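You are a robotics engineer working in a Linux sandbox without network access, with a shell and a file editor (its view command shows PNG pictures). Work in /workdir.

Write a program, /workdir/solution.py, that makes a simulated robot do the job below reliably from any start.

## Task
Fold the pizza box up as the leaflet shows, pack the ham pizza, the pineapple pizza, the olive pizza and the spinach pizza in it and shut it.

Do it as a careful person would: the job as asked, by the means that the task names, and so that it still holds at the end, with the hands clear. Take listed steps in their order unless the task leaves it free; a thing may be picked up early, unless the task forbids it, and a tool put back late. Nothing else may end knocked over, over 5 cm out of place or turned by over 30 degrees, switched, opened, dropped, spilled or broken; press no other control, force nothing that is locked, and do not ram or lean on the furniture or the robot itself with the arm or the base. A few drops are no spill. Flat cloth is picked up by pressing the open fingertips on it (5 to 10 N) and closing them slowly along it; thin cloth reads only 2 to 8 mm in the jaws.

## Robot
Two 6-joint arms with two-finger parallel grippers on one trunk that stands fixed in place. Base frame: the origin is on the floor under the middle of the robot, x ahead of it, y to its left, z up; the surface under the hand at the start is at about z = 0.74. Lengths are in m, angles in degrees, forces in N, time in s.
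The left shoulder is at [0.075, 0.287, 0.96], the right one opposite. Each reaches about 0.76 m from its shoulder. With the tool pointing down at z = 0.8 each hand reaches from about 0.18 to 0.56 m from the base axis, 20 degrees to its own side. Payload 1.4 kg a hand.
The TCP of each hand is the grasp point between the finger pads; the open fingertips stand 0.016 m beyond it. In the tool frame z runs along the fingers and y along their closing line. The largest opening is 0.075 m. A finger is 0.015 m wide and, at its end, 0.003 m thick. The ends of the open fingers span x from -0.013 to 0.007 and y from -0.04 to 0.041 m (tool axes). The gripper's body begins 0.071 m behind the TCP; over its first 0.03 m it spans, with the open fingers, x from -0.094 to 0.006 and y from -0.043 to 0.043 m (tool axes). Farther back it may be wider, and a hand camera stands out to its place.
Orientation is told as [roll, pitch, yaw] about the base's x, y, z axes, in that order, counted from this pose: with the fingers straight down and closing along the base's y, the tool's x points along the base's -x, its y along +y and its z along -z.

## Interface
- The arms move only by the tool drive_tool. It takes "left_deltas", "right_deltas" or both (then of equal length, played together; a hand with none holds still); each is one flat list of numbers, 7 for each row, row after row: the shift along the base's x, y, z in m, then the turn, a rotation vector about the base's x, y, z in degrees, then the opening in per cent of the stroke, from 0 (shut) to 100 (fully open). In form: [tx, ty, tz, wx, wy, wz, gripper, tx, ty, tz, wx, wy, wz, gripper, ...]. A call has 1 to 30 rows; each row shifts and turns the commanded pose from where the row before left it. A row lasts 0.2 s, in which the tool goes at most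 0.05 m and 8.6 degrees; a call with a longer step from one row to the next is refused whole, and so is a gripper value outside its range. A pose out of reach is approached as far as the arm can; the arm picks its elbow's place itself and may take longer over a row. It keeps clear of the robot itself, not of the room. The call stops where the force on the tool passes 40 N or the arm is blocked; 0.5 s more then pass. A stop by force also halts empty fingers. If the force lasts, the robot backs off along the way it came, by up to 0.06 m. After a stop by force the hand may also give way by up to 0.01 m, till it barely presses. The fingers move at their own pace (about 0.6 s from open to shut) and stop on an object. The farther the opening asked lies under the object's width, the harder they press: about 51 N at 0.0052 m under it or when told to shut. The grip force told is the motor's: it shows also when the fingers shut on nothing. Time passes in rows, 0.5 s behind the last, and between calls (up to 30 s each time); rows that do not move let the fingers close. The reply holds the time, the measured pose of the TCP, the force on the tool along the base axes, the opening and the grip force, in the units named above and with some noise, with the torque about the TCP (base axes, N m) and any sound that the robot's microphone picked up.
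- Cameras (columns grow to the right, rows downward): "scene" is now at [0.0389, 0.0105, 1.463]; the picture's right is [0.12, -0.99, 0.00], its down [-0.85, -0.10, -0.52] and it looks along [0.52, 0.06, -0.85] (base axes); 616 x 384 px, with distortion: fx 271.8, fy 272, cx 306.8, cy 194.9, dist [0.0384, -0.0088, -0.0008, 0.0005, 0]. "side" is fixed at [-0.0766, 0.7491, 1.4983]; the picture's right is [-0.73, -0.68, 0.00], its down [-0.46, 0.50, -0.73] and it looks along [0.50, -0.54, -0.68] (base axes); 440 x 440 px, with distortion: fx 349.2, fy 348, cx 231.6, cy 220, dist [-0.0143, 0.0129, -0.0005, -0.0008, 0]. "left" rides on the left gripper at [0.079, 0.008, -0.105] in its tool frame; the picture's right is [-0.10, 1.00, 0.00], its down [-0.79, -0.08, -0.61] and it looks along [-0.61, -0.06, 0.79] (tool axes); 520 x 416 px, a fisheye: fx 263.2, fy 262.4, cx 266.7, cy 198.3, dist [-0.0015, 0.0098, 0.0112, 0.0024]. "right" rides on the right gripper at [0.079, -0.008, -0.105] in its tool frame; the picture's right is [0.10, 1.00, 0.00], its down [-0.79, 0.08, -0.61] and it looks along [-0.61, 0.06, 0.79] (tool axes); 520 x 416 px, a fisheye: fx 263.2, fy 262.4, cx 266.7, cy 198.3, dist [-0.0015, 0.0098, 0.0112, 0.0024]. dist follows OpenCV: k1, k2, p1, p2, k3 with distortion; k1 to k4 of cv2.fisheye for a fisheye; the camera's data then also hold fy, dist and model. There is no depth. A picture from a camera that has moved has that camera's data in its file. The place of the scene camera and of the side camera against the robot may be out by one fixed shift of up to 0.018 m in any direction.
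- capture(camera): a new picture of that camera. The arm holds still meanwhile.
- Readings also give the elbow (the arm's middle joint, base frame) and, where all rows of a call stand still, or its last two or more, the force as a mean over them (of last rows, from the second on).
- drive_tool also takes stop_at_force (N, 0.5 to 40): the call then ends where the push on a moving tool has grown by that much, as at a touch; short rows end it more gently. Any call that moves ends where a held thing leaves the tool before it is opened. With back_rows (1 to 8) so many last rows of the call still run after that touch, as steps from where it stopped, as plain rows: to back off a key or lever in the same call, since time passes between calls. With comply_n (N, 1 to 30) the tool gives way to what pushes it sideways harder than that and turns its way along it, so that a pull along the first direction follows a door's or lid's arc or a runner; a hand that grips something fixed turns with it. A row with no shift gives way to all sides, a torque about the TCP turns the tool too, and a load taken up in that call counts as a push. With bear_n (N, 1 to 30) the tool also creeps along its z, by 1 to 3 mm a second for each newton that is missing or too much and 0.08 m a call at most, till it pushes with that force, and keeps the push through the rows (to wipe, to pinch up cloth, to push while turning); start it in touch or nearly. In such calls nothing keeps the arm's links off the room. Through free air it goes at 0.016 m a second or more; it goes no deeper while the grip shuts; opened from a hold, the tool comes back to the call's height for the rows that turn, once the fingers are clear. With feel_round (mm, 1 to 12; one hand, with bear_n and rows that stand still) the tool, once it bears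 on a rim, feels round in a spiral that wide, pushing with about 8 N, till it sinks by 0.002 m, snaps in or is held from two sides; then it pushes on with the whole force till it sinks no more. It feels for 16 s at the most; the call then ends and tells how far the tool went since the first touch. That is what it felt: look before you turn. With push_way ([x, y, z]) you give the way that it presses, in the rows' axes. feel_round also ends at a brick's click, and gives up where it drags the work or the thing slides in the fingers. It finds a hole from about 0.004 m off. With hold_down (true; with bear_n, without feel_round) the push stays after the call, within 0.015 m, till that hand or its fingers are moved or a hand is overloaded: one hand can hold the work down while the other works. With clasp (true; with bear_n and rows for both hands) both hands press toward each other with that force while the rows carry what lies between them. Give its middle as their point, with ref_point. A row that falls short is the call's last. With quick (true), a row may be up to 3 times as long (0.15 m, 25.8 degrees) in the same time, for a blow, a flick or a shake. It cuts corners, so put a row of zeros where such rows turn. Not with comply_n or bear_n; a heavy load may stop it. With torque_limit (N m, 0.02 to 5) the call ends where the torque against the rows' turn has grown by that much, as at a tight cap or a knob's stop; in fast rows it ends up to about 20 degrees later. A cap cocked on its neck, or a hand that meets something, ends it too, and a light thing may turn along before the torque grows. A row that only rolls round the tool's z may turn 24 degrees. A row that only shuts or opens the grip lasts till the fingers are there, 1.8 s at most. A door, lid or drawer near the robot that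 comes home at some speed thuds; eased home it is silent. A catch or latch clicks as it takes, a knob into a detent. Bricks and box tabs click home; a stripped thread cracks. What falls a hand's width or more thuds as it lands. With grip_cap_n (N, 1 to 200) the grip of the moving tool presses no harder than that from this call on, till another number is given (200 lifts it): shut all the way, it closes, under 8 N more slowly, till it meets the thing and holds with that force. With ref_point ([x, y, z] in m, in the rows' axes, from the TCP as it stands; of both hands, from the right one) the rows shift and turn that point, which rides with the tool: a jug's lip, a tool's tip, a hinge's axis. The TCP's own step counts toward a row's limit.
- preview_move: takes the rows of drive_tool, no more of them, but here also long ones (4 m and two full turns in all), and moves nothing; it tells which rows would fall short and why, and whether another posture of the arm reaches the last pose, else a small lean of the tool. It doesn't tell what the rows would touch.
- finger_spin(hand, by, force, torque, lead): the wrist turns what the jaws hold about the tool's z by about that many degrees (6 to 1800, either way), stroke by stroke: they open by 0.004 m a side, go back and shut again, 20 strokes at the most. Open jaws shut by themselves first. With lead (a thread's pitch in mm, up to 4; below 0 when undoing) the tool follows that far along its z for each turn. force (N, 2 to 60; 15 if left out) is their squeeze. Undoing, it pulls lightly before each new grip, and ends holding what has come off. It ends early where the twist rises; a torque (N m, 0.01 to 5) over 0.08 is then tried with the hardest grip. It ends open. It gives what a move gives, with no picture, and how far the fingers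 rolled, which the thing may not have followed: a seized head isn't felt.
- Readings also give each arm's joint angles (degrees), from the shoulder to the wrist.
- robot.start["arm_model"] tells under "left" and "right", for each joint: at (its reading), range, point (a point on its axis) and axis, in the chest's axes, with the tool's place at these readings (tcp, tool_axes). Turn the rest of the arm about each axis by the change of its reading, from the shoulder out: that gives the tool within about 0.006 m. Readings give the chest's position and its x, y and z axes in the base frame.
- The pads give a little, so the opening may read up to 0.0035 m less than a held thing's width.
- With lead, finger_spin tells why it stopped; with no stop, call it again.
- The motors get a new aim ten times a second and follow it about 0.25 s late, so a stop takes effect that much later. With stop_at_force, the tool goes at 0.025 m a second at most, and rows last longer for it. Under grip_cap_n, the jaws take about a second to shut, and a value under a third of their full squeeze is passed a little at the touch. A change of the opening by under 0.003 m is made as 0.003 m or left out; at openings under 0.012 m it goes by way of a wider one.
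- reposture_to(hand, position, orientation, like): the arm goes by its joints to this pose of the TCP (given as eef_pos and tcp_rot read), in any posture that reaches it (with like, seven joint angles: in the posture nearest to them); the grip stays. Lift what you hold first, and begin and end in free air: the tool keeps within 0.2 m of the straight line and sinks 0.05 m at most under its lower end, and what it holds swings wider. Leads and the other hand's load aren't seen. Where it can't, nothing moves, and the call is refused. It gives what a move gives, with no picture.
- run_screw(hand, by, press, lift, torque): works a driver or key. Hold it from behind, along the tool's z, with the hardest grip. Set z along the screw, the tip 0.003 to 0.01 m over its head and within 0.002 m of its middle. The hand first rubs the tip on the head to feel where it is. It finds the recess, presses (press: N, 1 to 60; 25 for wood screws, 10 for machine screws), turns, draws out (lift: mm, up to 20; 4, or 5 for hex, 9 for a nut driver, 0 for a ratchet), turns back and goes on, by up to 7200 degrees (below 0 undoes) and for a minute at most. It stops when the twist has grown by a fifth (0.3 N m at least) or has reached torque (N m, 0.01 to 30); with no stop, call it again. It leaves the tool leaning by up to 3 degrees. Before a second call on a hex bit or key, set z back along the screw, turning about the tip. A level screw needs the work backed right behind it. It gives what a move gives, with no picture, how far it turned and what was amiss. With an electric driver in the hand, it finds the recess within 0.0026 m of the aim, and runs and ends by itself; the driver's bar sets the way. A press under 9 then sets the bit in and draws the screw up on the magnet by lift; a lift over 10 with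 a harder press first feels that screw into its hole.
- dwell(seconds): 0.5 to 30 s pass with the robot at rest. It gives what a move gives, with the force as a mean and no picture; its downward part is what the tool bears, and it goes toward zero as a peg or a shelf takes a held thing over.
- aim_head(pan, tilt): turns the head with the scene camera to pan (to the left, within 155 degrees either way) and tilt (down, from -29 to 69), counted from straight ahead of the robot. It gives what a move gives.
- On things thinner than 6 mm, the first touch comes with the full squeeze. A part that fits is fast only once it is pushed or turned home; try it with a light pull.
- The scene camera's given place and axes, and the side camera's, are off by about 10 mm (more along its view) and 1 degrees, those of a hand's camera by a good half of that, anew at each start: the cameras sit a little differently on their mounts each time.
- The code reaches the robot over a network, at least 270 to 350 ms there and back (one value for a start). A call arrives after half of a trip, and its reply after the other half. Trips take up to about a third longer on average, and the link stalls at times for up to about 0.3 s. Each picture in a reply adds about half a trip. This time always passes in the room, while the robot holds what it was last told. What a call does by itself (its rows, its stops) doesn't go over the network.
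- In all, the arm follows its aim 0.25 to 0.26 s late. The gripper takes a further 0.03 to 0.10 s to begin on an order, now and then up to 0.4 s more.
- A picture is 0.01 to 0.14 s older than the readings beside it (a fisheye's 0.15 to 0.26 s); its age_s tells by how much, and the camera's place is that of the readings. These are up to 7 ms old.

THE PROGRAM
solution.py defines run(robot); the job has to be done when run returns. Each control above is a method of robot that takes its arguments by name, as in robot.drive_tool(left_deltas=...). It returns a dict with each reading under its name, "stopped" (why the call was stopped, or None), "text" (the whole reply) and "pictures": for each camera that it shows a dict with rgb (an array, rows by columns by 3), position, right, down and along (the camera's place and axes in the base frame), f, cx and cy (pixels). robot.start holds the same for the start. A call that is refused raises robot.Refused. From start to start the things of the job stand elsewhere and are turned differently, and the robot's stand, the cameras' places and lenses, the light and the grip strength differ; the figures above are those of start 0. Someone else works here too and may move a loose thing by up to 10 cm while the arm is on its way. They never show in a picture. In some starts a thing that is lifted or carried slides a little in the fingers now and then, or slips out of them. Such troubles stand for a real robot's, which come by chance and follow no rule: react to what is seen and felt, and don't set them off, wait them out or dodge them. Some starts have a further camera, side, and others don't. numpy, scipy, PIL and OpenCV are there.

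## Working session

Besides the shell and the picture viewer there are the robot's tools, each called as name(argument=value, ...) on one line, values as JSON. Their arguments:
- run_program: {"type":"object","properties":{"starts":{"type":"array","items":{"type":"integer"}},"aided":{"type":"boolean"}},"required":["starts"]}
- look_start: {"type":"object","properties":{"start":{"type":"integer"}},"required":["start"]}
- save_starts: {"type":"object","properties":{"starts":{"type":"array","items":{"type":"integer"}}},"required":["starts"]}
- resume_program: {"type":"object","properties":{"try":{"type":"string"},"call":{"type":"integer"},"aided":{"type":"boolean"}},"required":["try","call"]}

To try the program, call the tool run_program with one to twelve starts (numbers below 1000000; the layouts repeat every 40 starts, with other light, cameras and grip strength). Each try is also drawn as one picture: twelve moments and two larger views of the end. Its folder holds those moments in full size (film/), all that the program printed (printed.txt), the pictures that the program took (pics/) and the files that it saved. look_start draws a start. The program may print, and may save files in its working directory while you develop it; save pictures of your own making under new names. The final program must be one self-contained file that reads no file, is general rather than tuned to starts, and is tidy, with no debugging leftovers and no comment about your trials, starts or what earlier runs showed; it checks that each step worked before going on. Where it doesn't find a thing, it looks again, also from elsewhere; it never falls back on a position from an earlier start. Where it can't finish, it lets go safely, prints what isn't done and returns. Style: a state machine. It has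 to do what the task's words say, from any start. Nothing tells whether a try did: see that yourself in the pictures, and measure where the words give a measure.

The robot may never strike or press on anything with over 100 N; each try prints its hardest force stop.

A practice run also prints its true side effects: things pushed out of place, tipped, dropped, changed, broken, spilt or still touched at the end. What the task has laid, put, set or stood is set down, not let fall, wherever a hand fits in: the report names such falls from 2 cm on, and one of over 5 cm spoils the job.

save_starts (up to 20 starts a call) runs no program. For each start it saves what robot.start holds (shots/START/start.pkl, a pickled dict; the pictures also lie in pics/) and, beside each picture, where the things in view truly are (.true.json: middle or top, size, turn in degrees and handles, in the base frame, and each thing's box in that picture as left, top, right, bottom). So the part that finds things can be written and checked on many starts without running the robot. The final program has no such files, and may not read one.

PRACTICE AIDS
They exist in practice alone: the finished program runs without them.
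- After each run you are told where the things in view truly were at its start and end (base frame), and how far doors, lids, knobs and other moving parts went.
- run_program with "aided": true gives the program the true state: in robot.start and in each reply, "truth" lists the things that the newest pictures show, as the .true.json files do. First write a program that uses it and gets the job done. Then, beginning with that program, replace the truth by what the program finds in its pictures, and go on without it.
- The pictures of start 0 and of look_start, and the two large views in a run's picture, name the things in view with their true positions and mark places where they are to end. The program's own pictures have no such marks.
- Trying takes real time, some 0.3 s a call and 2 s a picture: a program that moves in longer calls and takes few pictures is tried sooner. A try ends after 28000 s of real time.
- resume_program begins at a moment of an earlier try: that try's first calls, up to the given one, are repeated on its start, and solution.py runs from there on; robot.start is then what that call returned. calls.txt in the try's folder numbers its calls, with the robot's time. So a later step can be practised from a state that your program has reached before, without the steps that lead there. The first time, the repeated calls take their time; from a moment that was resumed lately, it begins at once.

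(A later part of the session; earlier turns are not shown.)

```bash
cd /workdir && cat fin/c_vision.py
```

```text
# ---------------------------------------------------------------- pictures

PLATFORM = (165.0, 880.0)
FINGERTIPS = np.array([(6, -39.5, 16), (6, 39.5, 16)], float)
FINGER_SHADE = np.array([(-0.06, -0.03), (0.04, -0.05), (0.6, 0.6), (0.79, 0.75), (0.79, 2), (-0.6, 2), (-0.6, 0.92), (-0.06, 0.92)])


class Picture:
    """One picture with its lens, its light and its hue, which tells card from wood."""

    def __init__(self, name, data, arm=None):
        self.name, self.rgb = name, np.asarray(data['rgb'])
        self.fisheye, self.lens = data['model'] == 'fisheye', np.array(data['dist'], float)
        self.matrix = np.array([(data['f'], 0, data['cx']), (0, data['fy'], data['cy']), (0, 0, 1)], float)
        self.eye = 1000 * np.array(data['position'])
        self.axes = Rotation.from_matrix(np.array([data['right'], data['down'], data['along']]).T).as_matrix()
        self.arm, self.joints = arm, arm and arm.read_joints
        tcp, tool = arm.chain.forward(self.joints)[:2] if arm else (np.zeros(3), np.eye(3))
        self.mount = (self.eye - tcp) @ tool, tool.T @ self.axes
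        self.colour = np.log(cv2.GaussianBlur(self.rgb.astype(np.float32), (0, 0), 0.7) + 4)
        self.light, self.hue = self.colour.mean(2), self.colour @ np.float32([1, -1.35, 0.35])
        self.warmth = self.colour[..., 0] - self.colour[..., 2]
        self.clear = np.ones(self.light.shape, np.float32)

    def project(self, points):
        x, y, z = np.moveaxis((points - self.eye) @ self.axes, -1, 0)
        k = self.lens
        if self.fisheye:
            off = np.hypot(x, y) + 1e-9
            angle = np.minimum(np.arctan2(off, z), 1.6)
            scale = angle * np.polyval([*k[3::-1], 1], angle ** 2) / off
            flat = np.stack([x * scale, y * scale], -1)
        else:
            a, b = x / np.maximum(z, 1), y / np.maximum(z, 1)
            square = np.minimum(a * a + b * b, 3)
            scale = np.polyval([k[4], k[1], k[0], 1], square) + 2 * k[2] * b + 2 * k[3] * a
            flat = np.stack([a * scale + k[3] * square, b * scale + k[2] * square], -1)
        return flat * self.matrix.diagonal()[:2] + self.matrix[:2, 2]

    def rates(self, points):
        """How far points move in the picture for each mm along x, y and z."""
        return np.swapaxes(self.project(points[:, None] + np.eye(3)) - self.project(points)[:, None], 1, 2)

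    @staticmethod
    def sample(layer, pixels):
        flat = pixels.reshape(len(pixels), -1, 2).astype(np.float32)
        return cv2.remap(layer, flat, None, cv2.INTER_LINEAR).reshape(pixels.shape[:-1] + layer.shape[2:])

    def shade_fingers(self, tips):
        along = tips[1] - tips[0]
        down = vec(-along[1], along[0])
        self.clear[:] = 1
        for tip, outward in zip(tips, (-along, along)):
            cv2.fillPoly(self.clear, [np.int32(tip + FINGER_SHADE @ [outward, down])], 0)

    def fingertip(self, guess):
        """The top of the dark finger near a pixel, or None."""
        corner = np.int32(guess) - 32
        patch = np.exp(self.light[corner[1]:corner[1] + 64, corner[0]:corner[0] + 64])
        patch = cv2.resize(patch, None, fx=4, fy=4, interpolation=cv2.INTER_CUBIC)
        dark, bright = np.percentile(patch, [3, 70])
        disc = cv2.getStructuringElement(cv2.MORPH_ELLIPSE, (13, 13))
        labels = cv2.connectedComponents(cv2.morphologyEx(np.uint8(patch < (dark + bright) / 2), cv2.MORPH_OPEN, disc))[1]
        rows, columns = np.nonzero(labels == np.bincount(labels[-1], minlength=2)[1:].argmax() + 1)
        if dark > 0.7 * bright or len(rows) == 0 or rows[0] == 0:
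            return None
        return corner + vec(columns[rows < rows[0] + 12].mean() + 0.5, rows[0]) / 4 - 0.5

    def lines(self, pixels, normals, weights, scale, on_wood, faint, reach):
        """Offsets and strengths of the four best lines that run beside each mark."""
        steps = np.arange(-reach - 5, reach + 5.1, 0.5)
        grid = pixels[:, :, None] + steps[:, None] * normals[:, None, None]
        weights = weights[:, :, None] / weights.sum(1)[:, None, None]
        light, hue, clear = ((self.sample(layer, grid) * weights).sum(1) for layer in (self.light, self.hue, self.clear))

        def slope(profile, width, order):
            return gaussian_filter1d(profile, 2 * width, order=order) * (2 * width) ** order

        sharp = np.maximum(np.abs(slope(light, 1, 1)) / 0.03, slope(light, 1.2, 2) / 0.018)
        soft = np.where(scale[:, None] > 0.8, slope(light, 2.2, 2), slope(light, 1.3, 2)) / 0.007
        wood = np.maximum(slope(hue, 1.5, 1), 0) / 0.008 + 0.4 * np.minimum(sharp, 2)
        response = np.select([faint[:, None], on_wood[:, None]], [soft, wood], sharp)
        usable = cv2.erode(np.uint8(clear > 0.99), np.ones((1, 11), np.uint8))[:, 10:-10] > 0
        before, here, after = response[:, 9:-11], response[:, 10:-10], response[:, 11:-9]
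        peaks = np.where(usable & (here > before) & (here >= after), np.maximum(here, 0), 0)
        places = steps[10:-10] + 0.25 * (before - after) / np.minimum(before - 2 * here + after, -1e-6)
        best = np.argsort(-peaks)[:, :4]
        strength = peaks ** 2 / (1 + peaks ** 2)
        return np.take_along_axis(places, best, 1), np.take_along_axis(strength, best, 1), strength.sum(1) / (2 * reach)


def match(rows, offsets, strengths, noise, weights, mean, spread):
    """Beam search for the choice of lines that agrees best with one state; gives its score, mean and spread."""
    scores, means, spreads = np.zeros(1), mean[None], spread[None]
    for i in np.argsort(-strengths[:, 0] * weights):
        gain = spreads @ rows[i]
        variance = gain @ rows[i] + noise[i] ** 2
        misses = offsets[i] - (means @ rows[i])[:, None]
        odds = strengths[i] * np.exp(-0.5 * misses ** 2 / variance[:, None]) / np.sqrt(2 * np.pi * variance[:, None])
        gains = np.log(np.c_[odds + 1e-9, np.full(len(odds), 0.4)])
        settled = variance < 3 * noise[i] ** 2
        gains[settled[:, None] & (gains < gains.max(1, keepdims=True))] = -np.inf
        totals = (scores[:, None] + weights[i] * gains).ravel()
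        keep = np.argsort(-totals)[:60]
        keep = keep[totals[keep] > totals[keep[0]] - 12]
        old, line = np.divmod(keep, gains.shape[1])
        share = (line < odds.shape[1]) / variance[old]
        scores = totals[keep]
        means = means[old] + gain[old] * (share * misses[old, np.minimum(line, odds.shape[1] - 1)])[:, None]
        spreads = spreads[old] - share[:, None, None] * gain[old, :, None] * gain[old, None, :]
    return scores[0], means[0], spreads[0]


# ---------------------------------------------------------------- what is known

BOX, FOLDS, SHAKE = np.arange(3), np.arange(3, 17), np.arange(17, 23)
MOUNT = {'scene': np.arange(23, 29), 'left': np.arange(29, 35), 'right': np.arange(35, 41)}
OFFSET = {'left': np.arange(41, 47), 'right': np.arange(47, 53)}
DOUBT = vec(30, 30, 5, *[1] * 14, 1.5, 1.5, 1.5, 0.4, 0.4, 0.4, 15, 15, 18, 1.2, 1.2, 1.2,
            *[5, 5, 7, 0.7, 0.7, 0.7] * 2, *[1, 1.5, 2, 2.5, 2, 2] * 2)


@dataclass
class Fit:
    score: float
    state: np.ndarray
    spread: np.ndarray
    found: np.ndarray
    sought: np.ndarray

    def share(self, *panels):
        """The share of the marks in view that were found, of these panels or of all."""
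        chosen = [NAMES.index(name) for name in panels] or slice(None)
        return self.found[chosen].sum() / max(self.sought[chosen].sum(), 2.0)


class Belief:
    """Kalman filter over the box's place and folds, the cameras' mounts and the offsets of the joints."""

    def __init__(self):
        self.state, self.spread = np.zeros(len(DOUBT)), np.diag(DOUBT ** 2)

    def __getitem__(self, panel):
        return self.state[FOLDS[NAMES.index(panel) - 1]]

    def frame(self, state=None):
        return table_frame(*(self.state if state is None else state)[BOX])

    def reset(self, entries, values, doubt):
        self.state[entries] = values
        self.spread[entries], self.spread[:, entries] = 0, 0
        self.spread[entries, entries] = np.square(doubt)

    def expect(self, panel, angle, doubt):
        self.reset(FOLDS[[NAMES.index(panel) - 1]], angle, doubt)

    def loosen(self, entries, doubt):
        self.spread[entries, entries] += np.square(doubt)

    def place(self, picture, state=None):
        """Put the camera where the state has it; gives, for each entry, the turn and shift of the view."""
        state = self.state if state is None else state
        turns, shifts = np.zeros((len(state), 3)), np.zeros((len(state), 3))
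        mount, tcp, tool = MOUNT[picture.name], np.zeros(3), np.eye(3)
        if picture.arm:
            offset = OFFSET[picture.name]
            tcp, tool, rates = picture.arm.chain.forward(picture.joints + state[offset])
            tcp, tool = tcp + state[SHAKE[:3]], rotation(state[SHAKE[3:]]) @ tool
            turns[offset], turns[SHAKE[3:]] = rates[3:].T * DEGREE, np.eye(3) * DEGREE
            shifts[offset], shifts[SHAKE[:3]] = rates[:3].T, np.eye(3)
            shifts -= np.cross(turns, tcp)
        picture.eye = tcp + tool @ (picture.mount[0] + state[mount[:3]])
        picture.axes = tool @ rotation(state[mount[3:]]) @ picture.mount[1]
        turns[mount[3:]] = tool.T * DEGREE
        shifts[mount] = np.r_[tool.T, -np.cross(turns[mount[3:]], picture.eye)]
        picture.tips = tcp + FINGERTIPS @ tool.T
        return -turns, -shifts

    def correct(self, rows, misses, noise):
        gain = np.linalg.solve(rows @ self.spread @ rows.T + noise ** 2 * np.eye(len(rows)), rows @ self.spread).T
        self.state = self.state + gain @ misses
        self.spread = self.spread - gain @ rows @ self.spread

    def sight_fingertips(self, pictures):
        """Learn how a hand's camera sits from where its pictures show the open fingertips."""
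        picture, mount = pictures[0], MOUNT[pictures[0].name]
        self.place(picture)
        guesses = picture.project(picture.tips)
        seen = [[tip for tip in (each.fingertip(guess) for each in pictures) if tip is not None] for guess in guesses]
        if not all(seen):
            return False
        turns, shifts = self.place(picture)
        rows = np.zeros((2, 2, len(self.state)))
        for row, tip, rates in zip(rows, picture.tips, picture.rates(picture.tips)):
            row[:, mount] = rates @ (shifts[mount] + np.cross(turns[mount], tip)).T
        self.correct(rows.reshape(4, -1), np.ravel([np.median(tips, 0) for tips in seen] - guesses), 0.7)
        return True

    def measure(self, picture, state, reach):
        """The marks that a state puts in view: how they move with the state, and the lines beside them."""
        turns, shifts = self.place(picture, state)
        origin, axes = self.frame(state)
        panel_turns, panel_shifts, pivots, hinges = BLANK.pose(origin, axes, state[FOLDS])
        turns[BOX[2]], turns[FOLDS] = UP * DEGREE, hinges * DEGREE
        shifts[BOX], shifts[FOLDS] = [(1, 0, 0), (0, 1, 0), np.cross(origin, UP) * DEGREE], np.cross(pivots, hinges) * DEGREE
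        points, across, seen, on_wood, faint = BLANK.marks(panel_turns, panel_shifts, picture.eye)
        if picture.arm:
            picture.shade_fingers(picture.project(picture.tips))
        pixels = picture.project(points)
        rise = (PLATFORM[1] - points[..., 2]) / (picture.eye[2] - points[..., 2])
        seen &= (picture.sample(picture.clear, pixels) > 0.99) & (points[..., 0] + np.clip(rise, 0, 1) * (picture.eye[0] - points[..., 0]) > PLATFORM[0])
        along = pixels[:, -1] - pixels[:, 0]
        length = np.linalg.norm(along, axis=1) * seen.mean(1)
        use = (seen.sum(1) >= 4) & (length > 4)
        if use.sum() < 6:
            return None
        points, pixels, seen, length, along, panel = points[use], pixels[use], seen[use], length[use], unit(along[use]), BLANK.panel[use]
        middles = (points * seen[..., None]).sum(1) / seen.sum(1)[:, None]
        normals = along[:, ::-1] * (1, -1)
        pulls = np.einsum('mi,mij->mj', normals, picture.rates(middles))
        outward = np.where((pulls * across[use]).sum(1) < 0, -1, 1)[:, None]
        normals, pulls = normals * outward, pulls * outward
        rows = pulls @ shifts.T + np.cross(middles, pulls) @ turns.T
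        rows[:, FOLDS] *= BLANK.carries[panel, 1:]
        scale = np.linalg.norm(pulls, axis=1)
        offsets, strengths, clutter = picture.lines(pixels, normals, seen, scale, on_wood[use], faint[use], reach)
        apart = picture.project(middles) - picture.project(middles)[:, None]
        twins = (np.abs((apart * normals[:, None]).sum(2)) < 3) & (np.abs((apart * along[:, None]).sum(2)) < 0.6 * length[:, None]) & (np.abs(along @ along.T) > 0.9)
        weights = np.minimum(length / 14, 1) / np.maximum(twins.sum(1), 1)
        return panel, rows, offsets, strengths, np.hypot(0.5, 0.8 * scale), weights, clutter

    def fit(self, picture, guess=None):
        """The state that explains a picture best, sought near a guess."""
        prior = self.state if guess is None else guess
        state, reach = prior, 8
        marks = self.measure(picture, state, reach)
        if marks:
            reach = int(np.clip(2.2 * np.sqrt(np.percentile(((marks[1] @ self.spread) * marks[1]).sum(1), 90)), 8, 36))
        for reach in ([reach] if reach < 12 else [reach, 8]) + [8]:
            marks = self.measure(picture, state, reach)
            if not marks:
                return Fit(-np.inf, prior, self.spread, np.zeros(len(NAMES)), np.zeros(len(NAMES)))
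            panel, rows, offsets, strengths, noise, weights, clutter = marks
            odds = strengths / (clutter[:, None] + 0.02)
            score, change, spread = match(rows, offsets, odds, noise, weights, prior - state, self.spread)
            state = state + change
        hits = (strengths * (np.abs(offsets - (rows @ change)[:, None]) < 2 * noise[:, None])).max(1)
        return Fit(score, state, spread, *(np.bincount(panel, each, len(NAMES)) for each in (weights * np.minimum(hits / 0.5, 1), weights)))

    def accept(self, fit):
        self.state, self.spread = fit.state.copy(), (fit.spread + fit.spread.T) / 2
        self.reset(SHAKE, 0, DOUBT[SHAKE])
```

```bash
cd /workdir && cat fin/d_scene.py fin/e_motion.py
```

```text
# ---------------------------------------------------------------- things on the table

BOARD, BOARD_TOP = 190.0, 10.0
PIZZA_RADIUS, PIZZA_TOP, SAUCE_RADIUS, SAUCE_TOP = 26.0, 18.0, 20.5, 13.0
LEAFLET = (193.0, 420.0, 265.0)
LEAFLET_SLOPE = 0.55


class Plan:
    """A layer of a picture seen from straight above, on a level plane."""

    def __init__(self, picture, layer, low, high, height, cell):
        self.low, self.cell = np.array(low, float), cell
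        xs, ys = (np.arange(a, b, cell) for a, b in zip(low, high))
        pixels = picture.project(np.stack(np.meshgrid(xs, ys, TABLE + height, indexing='ij'), -1)[:, :, 0])
        self.values = np.where(picture.sample(picture.clear, pixels) > 0.99, picture.sample(layer, pixels), np.nan)

    def beside(self, offset):
        """The plan's values at that offset from each cell."""
        shift = np.float32([(1, 0, offset[1] / self.cell), (0, 1, offset[0] / self.cell)])
        return cv2.warpAffine(self.values, shift, self.values.shape[::-1], None, cv2.WARP_INVERSE_MAP | cv2.INTER_LINEAR, 0, np.nan)

    def peak(self, scores):
        """The place of the highest score, and that score."""
        cell = np.unravel_index(scores.argmax(), scores.shape)
        near = np.argwhere(scores > scores[cell] - 0.03)
        near = near[np.abs(near - cell).max(1) < 4]
        return self.low + self.cell * near.mean(0), scores[cell]

    def outline(self, edges, contrast, headings):
        """Where an outline lies whose inside is higher by the contrast: x, y, heading and a score up to 1."""
        best = vec(0, 0, 0), -1.0
        for heading in headings:
            turn, scores = yaw(heading), 0
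            for point, inward in edges:
                step = self.beside(turn @ (point + 7 * inward)) - self.beside(turn @ (point - 7 * inward))
                scores = scores + np.nan_to_num(np.clip(step / contrast, -1, 1))
            place, score = self.peak(scores / len(edges))
            if score > best[1]:
                best = vec(*place, heading), score
        return best


def edges_along(*corners):
    """Points along a line of corners that runs counter-clockwise, each with the way inward."""
    edges = []
    for a, b in zip(corners, corners[1:]):
        a, b = vec(*a, 0), vec(*b, 0)
        count = max(round(np.linalg.norm(b - a) / 24), 1)
        edges += [(a + (b - a) * (k + 0.5) / count, unit(np.cross(UP, b - a))) for k in range(count)]
    return edges


def find_box(picture, belief):
    """Where the silhouette of the box, as it is folded now, stands out from the wood."""
    origin, axes = belief.frame()
    mask = np.zeros((500, 500), np.uint8)
    for outline, turn, shift in zip(BLANK.outlines, *BLANK.pose(origin, axes, belief.state[FOLDS])[:2]):
        rays = outline @ turn.T + shift - picture.eye
        shadow = (picture.eye - rays * (picture.eye[2] - TABLE - CARD) / rays[:, 2:] - origin) @ axes
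        cv2.fillConvexPoly(mask, np.int32(shadow[:, :2] / 2 + 200.5), 1)
    mask = cv2.morphologyEx(mask, cv2.MORPH_CLOSE, np.ones((5, 5), np.uint8))
    contour = max(cv2.findContours(mask, cv2.RETR_EXTERNAL, cv2.CHAIN_APPROX_SIMPLE)[0], key=len)
    corners = 2.0 * (cv2.approxPolyDP(contour, 2.5, True)[::-1, 0] - 200)
    plan = Plan(picture, -picture.hue, (50, -350), (950, 650), CARD, 5)
    return plan.outline(edges_along(*corners, corners[0]), 0.04, range(-60, 61, 3))


def find_board(picture):
    plan = Plan(picture, picture.hue, (100, -550), (800, 300), BOARD_TOP, 4)
    return plan.outline(edges_along(*BOARD / 2 * vec((-1, -1), (1, -1), (1, 1), (-1, 1), (-1, -1))), 0.08, range(-45, 45, 3))


def find_leaflet(picture):
    """The leaflet is told by the right front corner of its white foot."""
    plan = Plan(picture, -picture.warmth, (250, 50), (950, 800), 2, 5)
    return plan.outline(edges_along((0, 220), (0, 0), (LEAFLET[0] - 20, 0)), 0.35, range(-30, 41, 3))


def find_pizzas(picture, low, high, base):
    """Pizzas that lie at a height, told by their dark rings of sauce: places and scores, the best first."""
    green, warmth = (Plan(picture, layer, low, high, base + SAUCE_TOP, 1.5) for layer in (picture.colour[..., 1], picture.warmth))
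    scores, bearings = 0, range(0, 360, 12)
    for bearing in bearings:
        way = vec(cos(bearing), sin(bearing))
        ring = (green.beside(way * (SAUCE_RADIUS + 3.5)) + green.beside(way * (SAUCE_RADIUS - 4.5))) / 2 - green.beside(way * SAUCE_RADIUS)
        scores = scores + np.nan_to_num(np.clip(ring / 0.2, -0.5, 1) * (warmth.beside(way * SAUCE_RADIUS) > 0.7)) / len(bearings)
    found = []
    for _ in range(6):
        place, score = green.peak(scores)
        found.append((place, score))
        cv2.circle(scores, np.int32((place - low) / green.cell)[::-1], int(1.6 * PIZZA_RADIUS / green.cell), -1, -1)
    return found


# ---------------------------------------------------------------- poses and the room for them

FULL_GRIP = 200
TIP, PADS, PALM_EDGE = (-1, 16), (-1, 12), (-90, -71)
IN_ROOM, ON_TABLE = (np.zeros(3), np.eye(3)), table_frame(0, 0, 0)

# Slices through the hand and its camera: z, least and greatest x, half width, share of the opening added to it.
SLICES = [(16, -6, 5, 3, 0.5), (-2, -20, 6, 8, 0.5), (-20, -36, 6, 16, 0.5), (-38, -50, 6, 22, 0.5), (-55, -66, 6, 27, 0.5),
          (-72, -94, 6, 27, 0.5), (-72, -94, 6, 43, 0), (-101, -94, 6, 45, 0), (-135, -76, -12, 30, 0),
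          (-175, -76, -12, 30, 0), (-215, -76, -12, 30, 0), (-96, 68, 104, 20, 0), (-125, 60, 104, 20, 0)]
HAND = np.array([(x, side * half, z) for z, *ends, half, _ in SLICES for x in ends for side in (-1, 1)], float)
JAWS = np.array([(0, side * share, 0) for *_, share in SLICES for _ in range(2) for side in (-1, 1)])


@dataclass
class Pose:
    """Where a spot of the hand is to be, how the tool is turned from straight down, and what it does there."""
    place: np.ndarray
    turn: np.ndarray = field(default_factory=lambda: np.eye(3))
    gap: float = 0.0
    finger: float = 0.0  # the spot lies on the finger at -1 or 1, or between them
    push: np.ndarray = field(default_factory=lambda: np.zeros(3))
    spot: tuple = TIP
    speed: float = 150.0
    grip: bool = False  # the jaws are told to shut, and the gap is what they should meet
    cap: float = FULL_GRIP
    hold: float = 0.0  # seconds

    @property
    def tool(self):
        return self.turn @ DOWN

    @property
    def point(self):
        return vec(self.spot[0], self.finger * self.gap / 2, self.spot[1])

    def but(self, **changes):
        return replace(self, **changes)

    def moved(self, shift, **changes):
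        return self.but(place=self.place + shift, **changes)

    def free(self, shift, **changes):
        """The same pose, shifted, with nothing pressed or held."""
        return self.moved(shift, **{'push': np.zeros(3), 'speed': 150.0, 'grip': False, 'cap': FULL_GRIP, 'hold': 0.0, **changes})

    def within(self, frame):
        origin, axes = frame
        return self.but(place=origin + axes @ self.place, turn=axes @ self.turn, push=axes @ self.push)


def block(frame, low, high):
    """A solid, as the normals and offsets of its faces."""
    origin, axes = frame
    normals = np.r_[axes.T, -axes.T]
    return normals, np.r_[high, np.negative(low)] + normals @ origin


def clearance(points, solids):
    """How far the nearest of some points is from the nearest solid."""
    return np.min([(points @ normals.T - offsets).max(-1).min(-1) for normals, offsets in solids], 0)


STAND = block(ON_TABLE, (-999, -999, -999), (160, 999, 108))


class Arm:
    """Turns wanted poses into rows, allowing for the joints' offsets, friction and give."""

    def __init__(self, name, start, belief):
        self.name, self.belief, self.side = name, belief, 1 if name == 'left' else -1
        self.chain = Chain(start['arm_model'][name], np.array(start['chest position']))
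        self.limits = self.chain.limits + [[1], [-1]]
        self.read(start)
        self.relax()

    def read(self, reply):
        tool = Rotation.from_euler('xyz', reply[self.name + '_tcp_rot'], degrees=True).as_matrix() @ DOWN
        self.measured = 1000 * np.array(reply[self.name + '_eef_pos']), tool
        self.read_joints = self.chain.inverse(*self.measured, np.array(reply[self.name + '_joint angles'])[JOINTS])[0]
        self.width = 1000 * reply[self.name + '_width']

    def relax(self):
        """Take the pose that the arm is in as the wanted one."""
        self.sent, self.wanted, self.lead, self.trim = self.measured, self.read_joints, np.zeros(6), np.zeros(6)
        place, tool, _ = self.chain.forward(self.joints, Pose(UP).point)
        self.want = Pose(place, tool @ DOWN, self.width)

    @property
    def offset(self):
        return self.belief.state[OFFSET[self.name]]

    @property
    def joints(self):
        return self.read_joints + self.offset

    def place(self, **changes):
        """Where the wanted pose's spot is."""
        return self.chain.forward(self.joints, self.want.but(gap=self.width, **changes).point)[0]

    def solve(self, places, tools, points, guess=None):
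        """The joint readings for poses, within the joints' ranges, and by how much they miss."""
        joints, miss = self.chain.inverse(places, tools, guess if guess is None else guess + self.offset, points, self.limits + self.offset)
        return joints - self.offset, miss

    def give(self, readings, points, pushes):
        """How much farther the joints have to be sent to exert a force."""
        rates = self.chain.forward(readings + self.offset, points)[2][..., :3, :]
        return turned(np.swapaxes(rates, -1, -2), pushes) / STIFFNESS

    def room(self, readings, gaps, solids, give=0):
        """The least of the hand's distances from the solids and the stand, and of the joints' from their stops."""
        hand = HAND + np.asarray(gaps)[..., None, None] * JAWS
        (place, tool, _), (aim, aim_tool, _) = self.chain.forward(readings + self.offset), self.chain.forward(readings + give)
        stops = np.min([bound for joints in (readings, readings + give) for bound in (joints - self.limits[0], self.limits[1] - joints)], (0, -1))
        return np.min([clearance(place[..., None, :] + hand @ np.swapaxes(tool, -1, -2), solids),
                       clearance(aim[..., None, :] + hand @ np.swapaxes(aim_tool, -1, -2), [STAND]),
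                       3 * stops, 140 - np.linalg.norm(aim - self.chain.forward(readings)[0], axis=-1)], 0)

    def room_for(self, poses, frames, solids):
        """The room that the tightest of some poses leaves, in each of many frames."""
        origins, axes = (part[:, None] for part in frames)
        places, tools, points, pushes, gaps = (np.array([getattr(pose, name) for pose in poses]) for name in ('place', 'tool', 'point', 'push', 'gap'))
        readings, miss = self.solve(origins + turned(axes, places), axes @ tools, points)
        return (self.room(readings, gaps, solids, self.give(readings, points, turned(axes, pushes))) - miss).min(1)

    def aim(self, readings, gap, give=0):
        readings = readings + self.trim
        self.lead, self.wanted = np.clip(self.lead + (readings - self.wanted) / 0.15, -1, 1), readings
        self.last_aim = *self.chain.forward(np.clip(readings + SAG + FRICTION * self.lead + give, *self.limits))[:2], gap
        return self.last_aim

    def toward(self, goal):
        """Aims, one for each row, that take the wanted pose straight to a goal."""
        old, self.want, aims = self.want, goal, []
        if old.cap < FULL_GRIP <= goal.cap:
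            old = old.but(gap=self.width)
        twist = turn_of(goal.turn @ old.turn.T)
        count = 1 + int(max(np.linalg.norm(goal.place - old.place) / (0.2 * goal.speed), np.linalg.norm(twist) / 7,
                            np.linalg.norm(goal.push - old.push) / 5, abs(goal.gap - old.gap) / 20))
        for share in np.arange(1, count + 1) / count:
            place, point, push, gap = ((1 - share) * getattr(old, name) + share * getattr(goal, name) for name in ('place', 'point', 'push', 'gap'))
            readings = self.solve(place, rotation(share * twist) @ old.tool, point, self.wanted)[0]
            aims.append(self.aim(readings, 0 if goal.grip else gap, self.give(readings, point, push)))
        return aims + aims[-1:] * round(goal.hold / 0.2)

    def route(self, goal, solids):
        """Aims that take the hand over or round the solids to a goal, by the joints."""
        home, best = vec(300, 170 * self.side), None
        heights, pulls = np.array([(height, pull) for height in (0, 110, 150, 200, 250) for pull in (0, 0.6)]).T
        stations = [np.tile(self.wanted, (len(heights), 1))]
        for pose, share in ((self.want, 0), (self.want, 1), (goal, 1), (goal, 0)):
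            places = np.c_[pose.place[:2] + share * pulls[:, None] * (home - pose.place[:2]), np.maximum(pose.place[2], TABLE + heights)]
            stations.append(self.solve(places, np.tile(pose.tool, (len(places), 1, 1)), pose.point)[0])
        stations.append(np.tile(self.solve(goal.place, goal.tool, goal.point)[0], (len(heights), 1)))
        for way in np.swapaxes(stations, 0, 1):
            places, _, _ = self.chain.forward(way)
            times = np.maximum(np.linalg.norm(np.diff(places, axis=0), axis=1) / (0.28 * goal.speed), np.abs(np.diff(way, axis=0)).max(1) / 7)
            path = np.concatenate([np.linspace(a, b, int(time + 1.9))[1:] for a, b, time in zip(way, way[1:], times)] + [way[-1:]])
            cost = len(path) + np.sum(np.maximum(30 - self.room(path, np.full(len(path), goal.gap), solids), 0) ** 2) / 40
            if best is None or cost < best[0]:
                best = cost, path
        self.want, self.trim = goal, np.zeros(6)
        aims = [self.aim(readings, 0 if goal.grip else goal.gap) for readings in best[1]]
        return aims + aims[-1:] * round(goal.hold / 0.2)

    def correct(self, limit):
        """Send the joints on by what they lag behind, up to some degrees in all."""
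        wanted = self.solve(self.want.place, self.want.tool, self.want.point, self.wanted)[0]
        self.trim = np.clip(self.trim + wanted - self.read_joints, -limit, limit)

    def rows(self, aims):
        """Rows for drive_tool, and the aim that each of them serves."""
        rows, owners = [], []
        for k, (place, tool, gap) in enumerate(aims):
            shift, twist = place - self.sent[0], turn_of(tool @ self.sent[1].T)
            count = 1 + int(max(np.linalg.norm(shift) / 49, np.linalg.norm(twist) / 8.5))
            rows += [[*shift / count / 1000, *twist / count, np.clip(100 * gap / OPEN, 0, 100)]] * count
            owners += [k] * count
            self.sent = place, tool
        return np.array(rows), owners
```

```bash
cd /workdir && cat fin/f_moves.py
```

```text
# ---------------------------------------------------------------- the moves, in the box frame

LEFT, RIGHT, FRONT, BACK = 1, -1, -1, 1
WALL = 48.0
SIDE_NAMES, END_NAMES = {LEFT: 'left', RIGHT: 'right'}, {FRONT: 'front', BACK: 'back'}
ACROSS = yaw(-90)


def press(place, turn, force):
    """Shut fingers come along their axis and hold the floor down."""
    down = Pose(vec(*place, CARD), turn, speed=40)
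    return [down.free(90 * turn[:, 2]), down.free(10 * turn[:, 2], hold=0.2), down, down.but(push=-force * UP, hold=0.2)]


@dataclass
class Flap:
    """A panel that one hand folds: one finger holds the card down inside the crease, the other rolls the panel over."""
    panel: str
    hinge: np.ndarray
    out: np.ndarray
    width: float
    turn: np.ndarray
    goal: float
    deepest: float = 31.0
    force: float = 23.0

    def pose(self, inset, roll, gap, load=1.0, z=CARD, share=0.0, **more):
        turn, inner = lean(self.out, roll) @ self.turn, -np.sign(self.turn[:, 1] @ self.out)
        place = self.hinge - inset * self.out + z * UP - inner * share * gap * turn[:, 1]
        return Pose(place, turn, gap, inner * (1 - 2 * share), -load * self.force * (UP + 0.15 * self.out), **more)

    def view(self):
        return Pose(self.hinge - 62 * self.out + 95 * UP, self.turn, OPEN)

    def inset(self, angle):
        return min(18, 64 - self.width) if angle < 6 else min(self.deepest, 69 - self.width * cos(angle))

    def approach(self, angle):
        return self.pose(self.inset(angle), 2, OPEN, 0, 22 + self.width * sin(angle), hold=0.2)

    def stroke(self, angle):
        """From the flat, the panel's edge is pinched and lifted; later it is pushed over, and held for the card to yield."""
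        inset = self.inset(angle)
        if angle < 6:
            span = inset + self.width
            moves = [self.pose(inset, 3.5, min(span + 9, OPEN), 0, 0, speed=60), self.pose(inset, 3.5, min(span + 9, OPEN), share=0.35, hold=0.2),
                     self.pose(inset, 3.5, span - 1, share=0.3, grip=True, cap=16, hold=0.6), self.pose(inset, -28, span - 5, grip=True, cap=16)]
        else:
            deep = inset > 26
            moves = [self.pose(inset, 0, OPEN, 0, 0, speed=60), self.pose(inset, 0, OPEN, hold=0.2),
                     self.pose(inset, 0, inset + 30, cap=12, hold=0.6), self.pose(inset, -19, 0.45 * inset + 33, cap=12, hold=0.2)]
            if deep:
                moves += [self.pose(inset, -34, 0.4 * inset + 21, cap=16, hold=0.4),
                          self.pose(inset, np.interp(inset, (32, 42), (-42, -50)), 20, grip=True, cap=np.interp(inset, (32, 42), (20, 26)), hold=11),
                          self.pose(inset, -38, 48, 0.6)]
            else:
                moves += [self.pose(inset, -40, 0.4 * inset + 30, cap=12, hold=0.4)]
        return moves + [self.pose(inset, -20, 70, 0.2), self.pose(inset, -3, OPEN, 0, 12), self.pose(inset, 0, OPEN, 0, 80)]

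    def needs(self):
        return {'left': [self.view(), *self.stroke(0)[1:4:2], *self.stroke(90)[1:6:4]]}


def side_walls(side):
    return [Flap(f'{SIDE_NAMES[side]} side', vec(u, 94 * side, 0), vec(0, side, 0), WALL, pitch(slant), 85, deepest=42)
            for u, slant in ((-10, 0), (-10, -12), (15, 8), (-30, -20))]


def wings(side):
    return [Flap(f'{SIDE_NAMES[side]} wing', vec(u, 90.5 * side, 0), vec(0, side, 0), 39.5, pitch(slant), 86)
            for u, slant in ((228, 0), (225, -12), (222, -22))]


def inner_walls():
    return [Flap('inner wall', vec(-144.5, 18, 0), vec(-1, 0, 0), 46.5, ACROSS @ pitch(slant), 82, deepest=28) for slant in (0, -12)]


def lid_flaps():
    return [Flap('flap', vec(305, 0, 0), vec(1, 0, 0), 40.5, ACROSS @ pitch(slant), 70, force=17) for slant in (-15, -25, 0)]


@dataclass
class Ear:
    """An ear is swept in by the shut fingers, then pinched toward its side wall, while the other hand holds the floor."""
    side: int
    end: int

    def __post_init__(self):
        self.hand, self.helper = HANDS[::self.side]
        self.panel = f'{self.hand} {END_NAMES[self.end]} ear'
        self.goal = 82 if self.end == FRONT else 88

    def ways(self, angle):
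        """Along the ear, and the way that it turns."""
        return vec(self.end * cos(angle), -self.side * sin(angle), 0), vec(-self.end * sin(angle), -self.side * cos(angle), 0)

    def holder(self):
        return press((0, -35 * self.side), lean((0, -self.side), 25), 13)

    def view(self):
        return Pose(vec(95 * self.end, 80 * self.side, 105), lean((0, self.side), 12), OPEN)

    def swept(self, angle, load=1.0, **more):
        tilt, slant, twist = (25, -5, 0) if self.end == BACK else (10, -22, 97) if self.side == LEFT else (25, -5, 160)
        along, ahead = self.ways(angle)
        place = vec(86 * self.end, 94 * self.side, np.interp(angle, (35, 80), (10, 16))) + 38 * along - 6 * ahead
        push = load * np.interp(angle, (-10, 20, 150), (0, 1, 3.5)) * ahead
        return Pose(place, lean((0, self.side), tilt) @ pitch(slant) @ yaw(twist), push=push, speed=80, **more)

    def sweep(self):
        moves = [*map(self.swept, (-35, 0, 25, 50, 65, 80)), self.swept(95, hold=1.6), self.swept(75, 0.5), self.swept(55, 0), self.swept(30, 0)]
        return [moves[0].free(70 * UP), *moves, moves[-1].free(60 * UP)]

    def pinched(self, angle, load=1.0, **more):
        """The inner finger's nearest corner lies on the ear, and the outer finger backs the side wall."""
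        tilt, slant = {(LEFT, BACK): (3, -10), (LEFT, FRONT): (3, 0), (RIGHT, BACK): (12, -25), (RIGHT, FRONT): (12, -10)}[self.side, self.end]
        turn, z = lean((0, self.side), tilt) @ pitch(slant), np.interp(angle, (50, 100), (30, 34))
        corners = []
        for x, flare in ((5, 0), (-5, -0.84)):
            for face in (0, -self.side):
                corner, edge = turn @ DOWN @ vec(x, 3 * face, 0), turn @ DOWN @ vec(flare, 0.305 * face, -1)
                corners += [corner, corner + edge * (WALL - z - corner[2]) / edge[2]]
        along, ahead = self.ways(angle)
        depths = np.array(corners) @ ahead
        contact = np.average(corners, 0, np.exp(depths / 1.5))
        place = vec(86 * self.end, 94 * self.side, z) + (41 - contact @ along) * along - (CARD / 2 + depths.max()) * ahead
        gap = (95.5 + np.interp(angle, (110, 130), (10, -1)) - self.side * place[1]) / cos(tilt)
        push = vec(-self.end * load * np.interp(angle, (60, 100, 150), (0, 2.5, 1.5)), 0, 0)
        return Pose(place, turn, gap, -self.side, push, speed=60, **more)

    def pinch(self, extra=0):
        moves = [*map(self.pinched, (28, 60, 85, 110, 130)), self.pinched((143 if self.end == FRONT else 157) + extra, hold=10),
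                 self.pinched(125, 0.5), self.pinched(110, 0.5), self.pinched(90, 0), self.pinched(70, 0)]
        return [moves[0].free(45 * UP), *moves, moves[-1].free(50 * UP)]

    def needs(self):
        return {self.hand: [self.view(), *map(self.swept, (-35, 50, 95)), *map(self.pinched, (28, 143))], self.helper: self.holder()[::3]}


class FrontWall:
    """With the inner wall standing, the front wall is a hook: it is lifted, raised against the ears and rolled over them."""
    MIDDLE, RIDGE = 12, -85.5

    @staticmethod
    def turn(tilt, slant=-20):
        return lean((-1, 0), tilt) @ ACROSS @ pitch(slant)

    def holder(self):
        return press((5, -40), lean((0, -1), 30), 16)

    def view(self):
        return Pose(vec(-125, self.MIDDLE, 105), self.turn(0), OPEN)

    def lifted(self, angle, load=0.0, **more):
        """The standing inner wall is pinched, with the front wall at an angle."""
        along, ahead = vec(-cos(angle), 0, sin(angle)), vec(sin(angle), 0, cos(angle))
        place = vec(-89, self.MIDDLE, CARD / 2) + 55.5 * along + 25 * ahead
        return Pose(place, self.turn(-angle), CARD, push=load * ahead, speed=60, grip=True, cap=15, **more)

    def lift(self):
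        return [self.lifted(0).free(55 * UP, gap=40), self.lifted(0).free(0, gap=40, hold=0.2), self.lifted(0, hold=0.8),
                self.lifted(15, 1.5), self.lifted(30, 1.5), self.lifted(46, 1.5, hold=1.6), self.lifted(21), self.lifted(21).free(0, gap=30),
                Pose(vec(-163, self.MIDDLE, 30), self.turn(0), OPEN, -1)]

    def raised(self, angle, load=1.0):
        """The near finger's face bears the hook's corner."""
        tilt, overlap = np.interp(angle, (20, 65, 84), (14, 32, 45)), np.interp(angle, (20, 60, 84), (14, 20, 24))
        corner = vec(-88 - 56 * cos(angle) - 1.5 * sin(angle), self.MIDDLE, 1.5 + 55 * sin(angle))
        along = vec(sin(tilt), 0, -cos(tilt)) if tilt < 90 - angle else vec(cos(angle), 0, -sin(angle))
        push = load * np.interp(angle, (20, 50, 84), (3, 4, 5)) * vec(sin(angle), 0, 0.5 * cos(angle))
        return Pose(corner + overlap * along, self.turn(tilt), OPEN, -1, push, speed=60)

    def roll(self):
        """The near finger keeps the front wall up, and the far one presses the inner wall over and down."""
        steps = [(30, 45, 75, 5, 0), (30, 45, 50, 4, 0), (30, 40, 43, 4, 2), (29, 33, 37, 3, 3), (28, 24, 30, 3, 4), (26, 16, 24, 3, 3), (24, 8, 17, 2, 2), (22, 0, 10, 2, 0)]
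        return [Pose(vec(-92, self.MIDDLE, z), self.turn(tilt), gap, -1, vec(ahead, 0, -down), speed=60, cap=30, hold=0.4) for z, tilt, gap, ahead, down in steps]

    def straddle(self, v, z, gap, force=0.0, slant=-20, **more):
        return Pose(vec(self.RIDGE, v, z), self.turn(0, slant), gap, push=-force * UP, speed=50, **more)

    def slide(self):
        return [self.straddle(self.MIDDLE, 22, 20, hold=0.2), self.straddle(self.MIDDLE, 10, 20, 3), self.straddle(48, 10, 22, 0, -15), self.straddle(48, CARD, 22, 8, -15, hold=0.4)]

    def lock(self, force):
        """The palm's edge presses the ridge down while the jaws bring the tabs over their slots."""
        palm = Pose(vec(self.RIDGE, -65, 54), self.turn(0, 23), 12, push=-20 * UP, spot=PALM_EDGE, speed=50)
        return [self.straddle(48, CARD, 14, 10, -15), self.straddle(48, CARD, 14, 10, 15), palm,
                palm.but(push=-force * UP, hold=0.6), palm.but(push=-force * UP, grip=True, cap=5, hold=1.4)]

    def needs(self):
        return {'left': [self.view(), self.lifted(46), self.raised(20), self.roll()[0], self.slide()[-1], self.lock(32)[-1]], 'right': self.holder()[::3]}


def on_lid(wall, lid, along, off, v=0.0):
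    """A point along the lid and off its inner face, and the way that the lid turns."""
    ahead = vec(-sin(wall + lid), 0, cos(wall + lid))
    return vec(89 + WALL * cos(wall) + along * cos(wall + lid), v, CARD / 2 + WALL * sin(wall) + along * sin(wall + lid)) + off * ahead, ahead


class BackWall:
    """The back wall is raised with the lid, which is held by its left wing."""

    def holder(self):
        return press((-40, -45), lean((-1, 0), 8) @ yaw(90) @ pitch(-27), 13)

    def view(self):
        return Pose(vec(200, 40, 200), pitch(-20), OPEN)

    def held(self, angle, load=0.0, off=18, **more):
        place, ahead = on_lid(min(angle, 90), max(angle - 90, 0), 108, off, 90.5)
        return Pose(place, pitch(np.interp(angle, (0, 100), (-12, -72))), CARD, push=load * ahead, speed=100, grip=True, cap=12, **more)

    def bend(self):
        return [self.held(0, off=85).free(0, gap=40), self.held(0).free(0, gap=40, hold=0.2), self.held(0, hold=0.8),
                *(self.held(angle, 1.2) for angle in (15, 30, 45, 60, 75, 90)), self.held(100, 1.2, hold=10),
                self.held(85), self.held(70), self.held(55, hold=0.2), self.held(55).free(0, gap=30), self.held(55, off=80).free(0, gap=30)]

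    def needs(self):
        return {'left': [self.held(angle) for angle in (0, 30, 60, 100)], 'right': self.holder()[::3]}


@dataclass
class Lid:
    """The far finger hooks the lid's end and draws it over; then the near finger tucks the flap in."""
    slant: float
    wall: float
    lid: float

    def hooked(self, wall, load=1.0):
        corner, ahead = on_lid(wall, self.lid, 168, -2)
        return Pose(corner - 18 * UP, FrontWall.turn(0, self.slant), OPEN, 1, load * ahead, speed=100)

    def pressed(self, angle, tilt=0, gap=OPEN, force=1.5, hold=0.0):
        place, ahead = on_lid(90, angle - 90, np.interp(angle, (90, 130), (148, 120)), -3)
        return Pose(place, FrontWall.turn(tilt, self.slant), gap, 1, force * ahead, speed=80, hold=hold)

    def view(self):
        return self.hooked(self.wall).free(vec(0, 0, 75))

    def draw(self):
        hook = self.hooked(self.wall)
        moves = [hook.free(vec(20, 0, 45)), hook.free(vec(20, 0, 0)), hook, *(self.hooked(wall) for wall in (60, 75) if wall > self.wall + 5)]
        return moves + [self.pressed(angle) for angle in (100, 115) if angle > max(self.wall, 75) + self.lid + 10] + [self.pressed(130, hold=0.2)]

    def tuck(self):
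        return [self.pressed(140, 5), self.pressed(150, 10, hold=0.2), self.pressed(158, 19, 64), self.pressed(160, 19, 56, hold=0.4),
                self.pressed(168, 23, 54, hold=0.4), self.pressed(172, 18, 54, hold=0.4), self.pressed(173, 14, 62), self.pressed(175, 5, hold=0.4),
                self.pressed(180, force=4, hold=0.4), self.pressed(180, force=8, hold=8)]

    def needs(self):
        return {'left': self.draw()[1:] + self.tuck()[3:6]}


@dataclass
class Slot:
    """A pizza's place in the box, and how the hand is turned to set it down there."""
    u: float
    v: float
    twist: float
    slant: float

    def pose(self):
        return holding_pizza(vec(self.u, self.v, CARD), self.twist, self.slant)

    def needs(self):
        return {'right': [self.pose().but(gap=62), self.pose().free(100 * UP, gap=OPEN)]}


def holding_pizza(foot, twist, slant):
    return Pose(foot + 6 * UP, yaw(twist) @ pitch(slant), 2 * PIZZA_RADIUS - 8, spot=PADS, grip=True, cap=4.5)


def wall_grips():
    """Ways to take the box by its left side wall."""
    return [Pose(vec(u, 94, 28), pitch(slant), CARD, grip=True, cap=20, speed=90) for u, slant in ((35, -5), (35, -20), (0, -20), (-35, -22), (45, 10))]
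```

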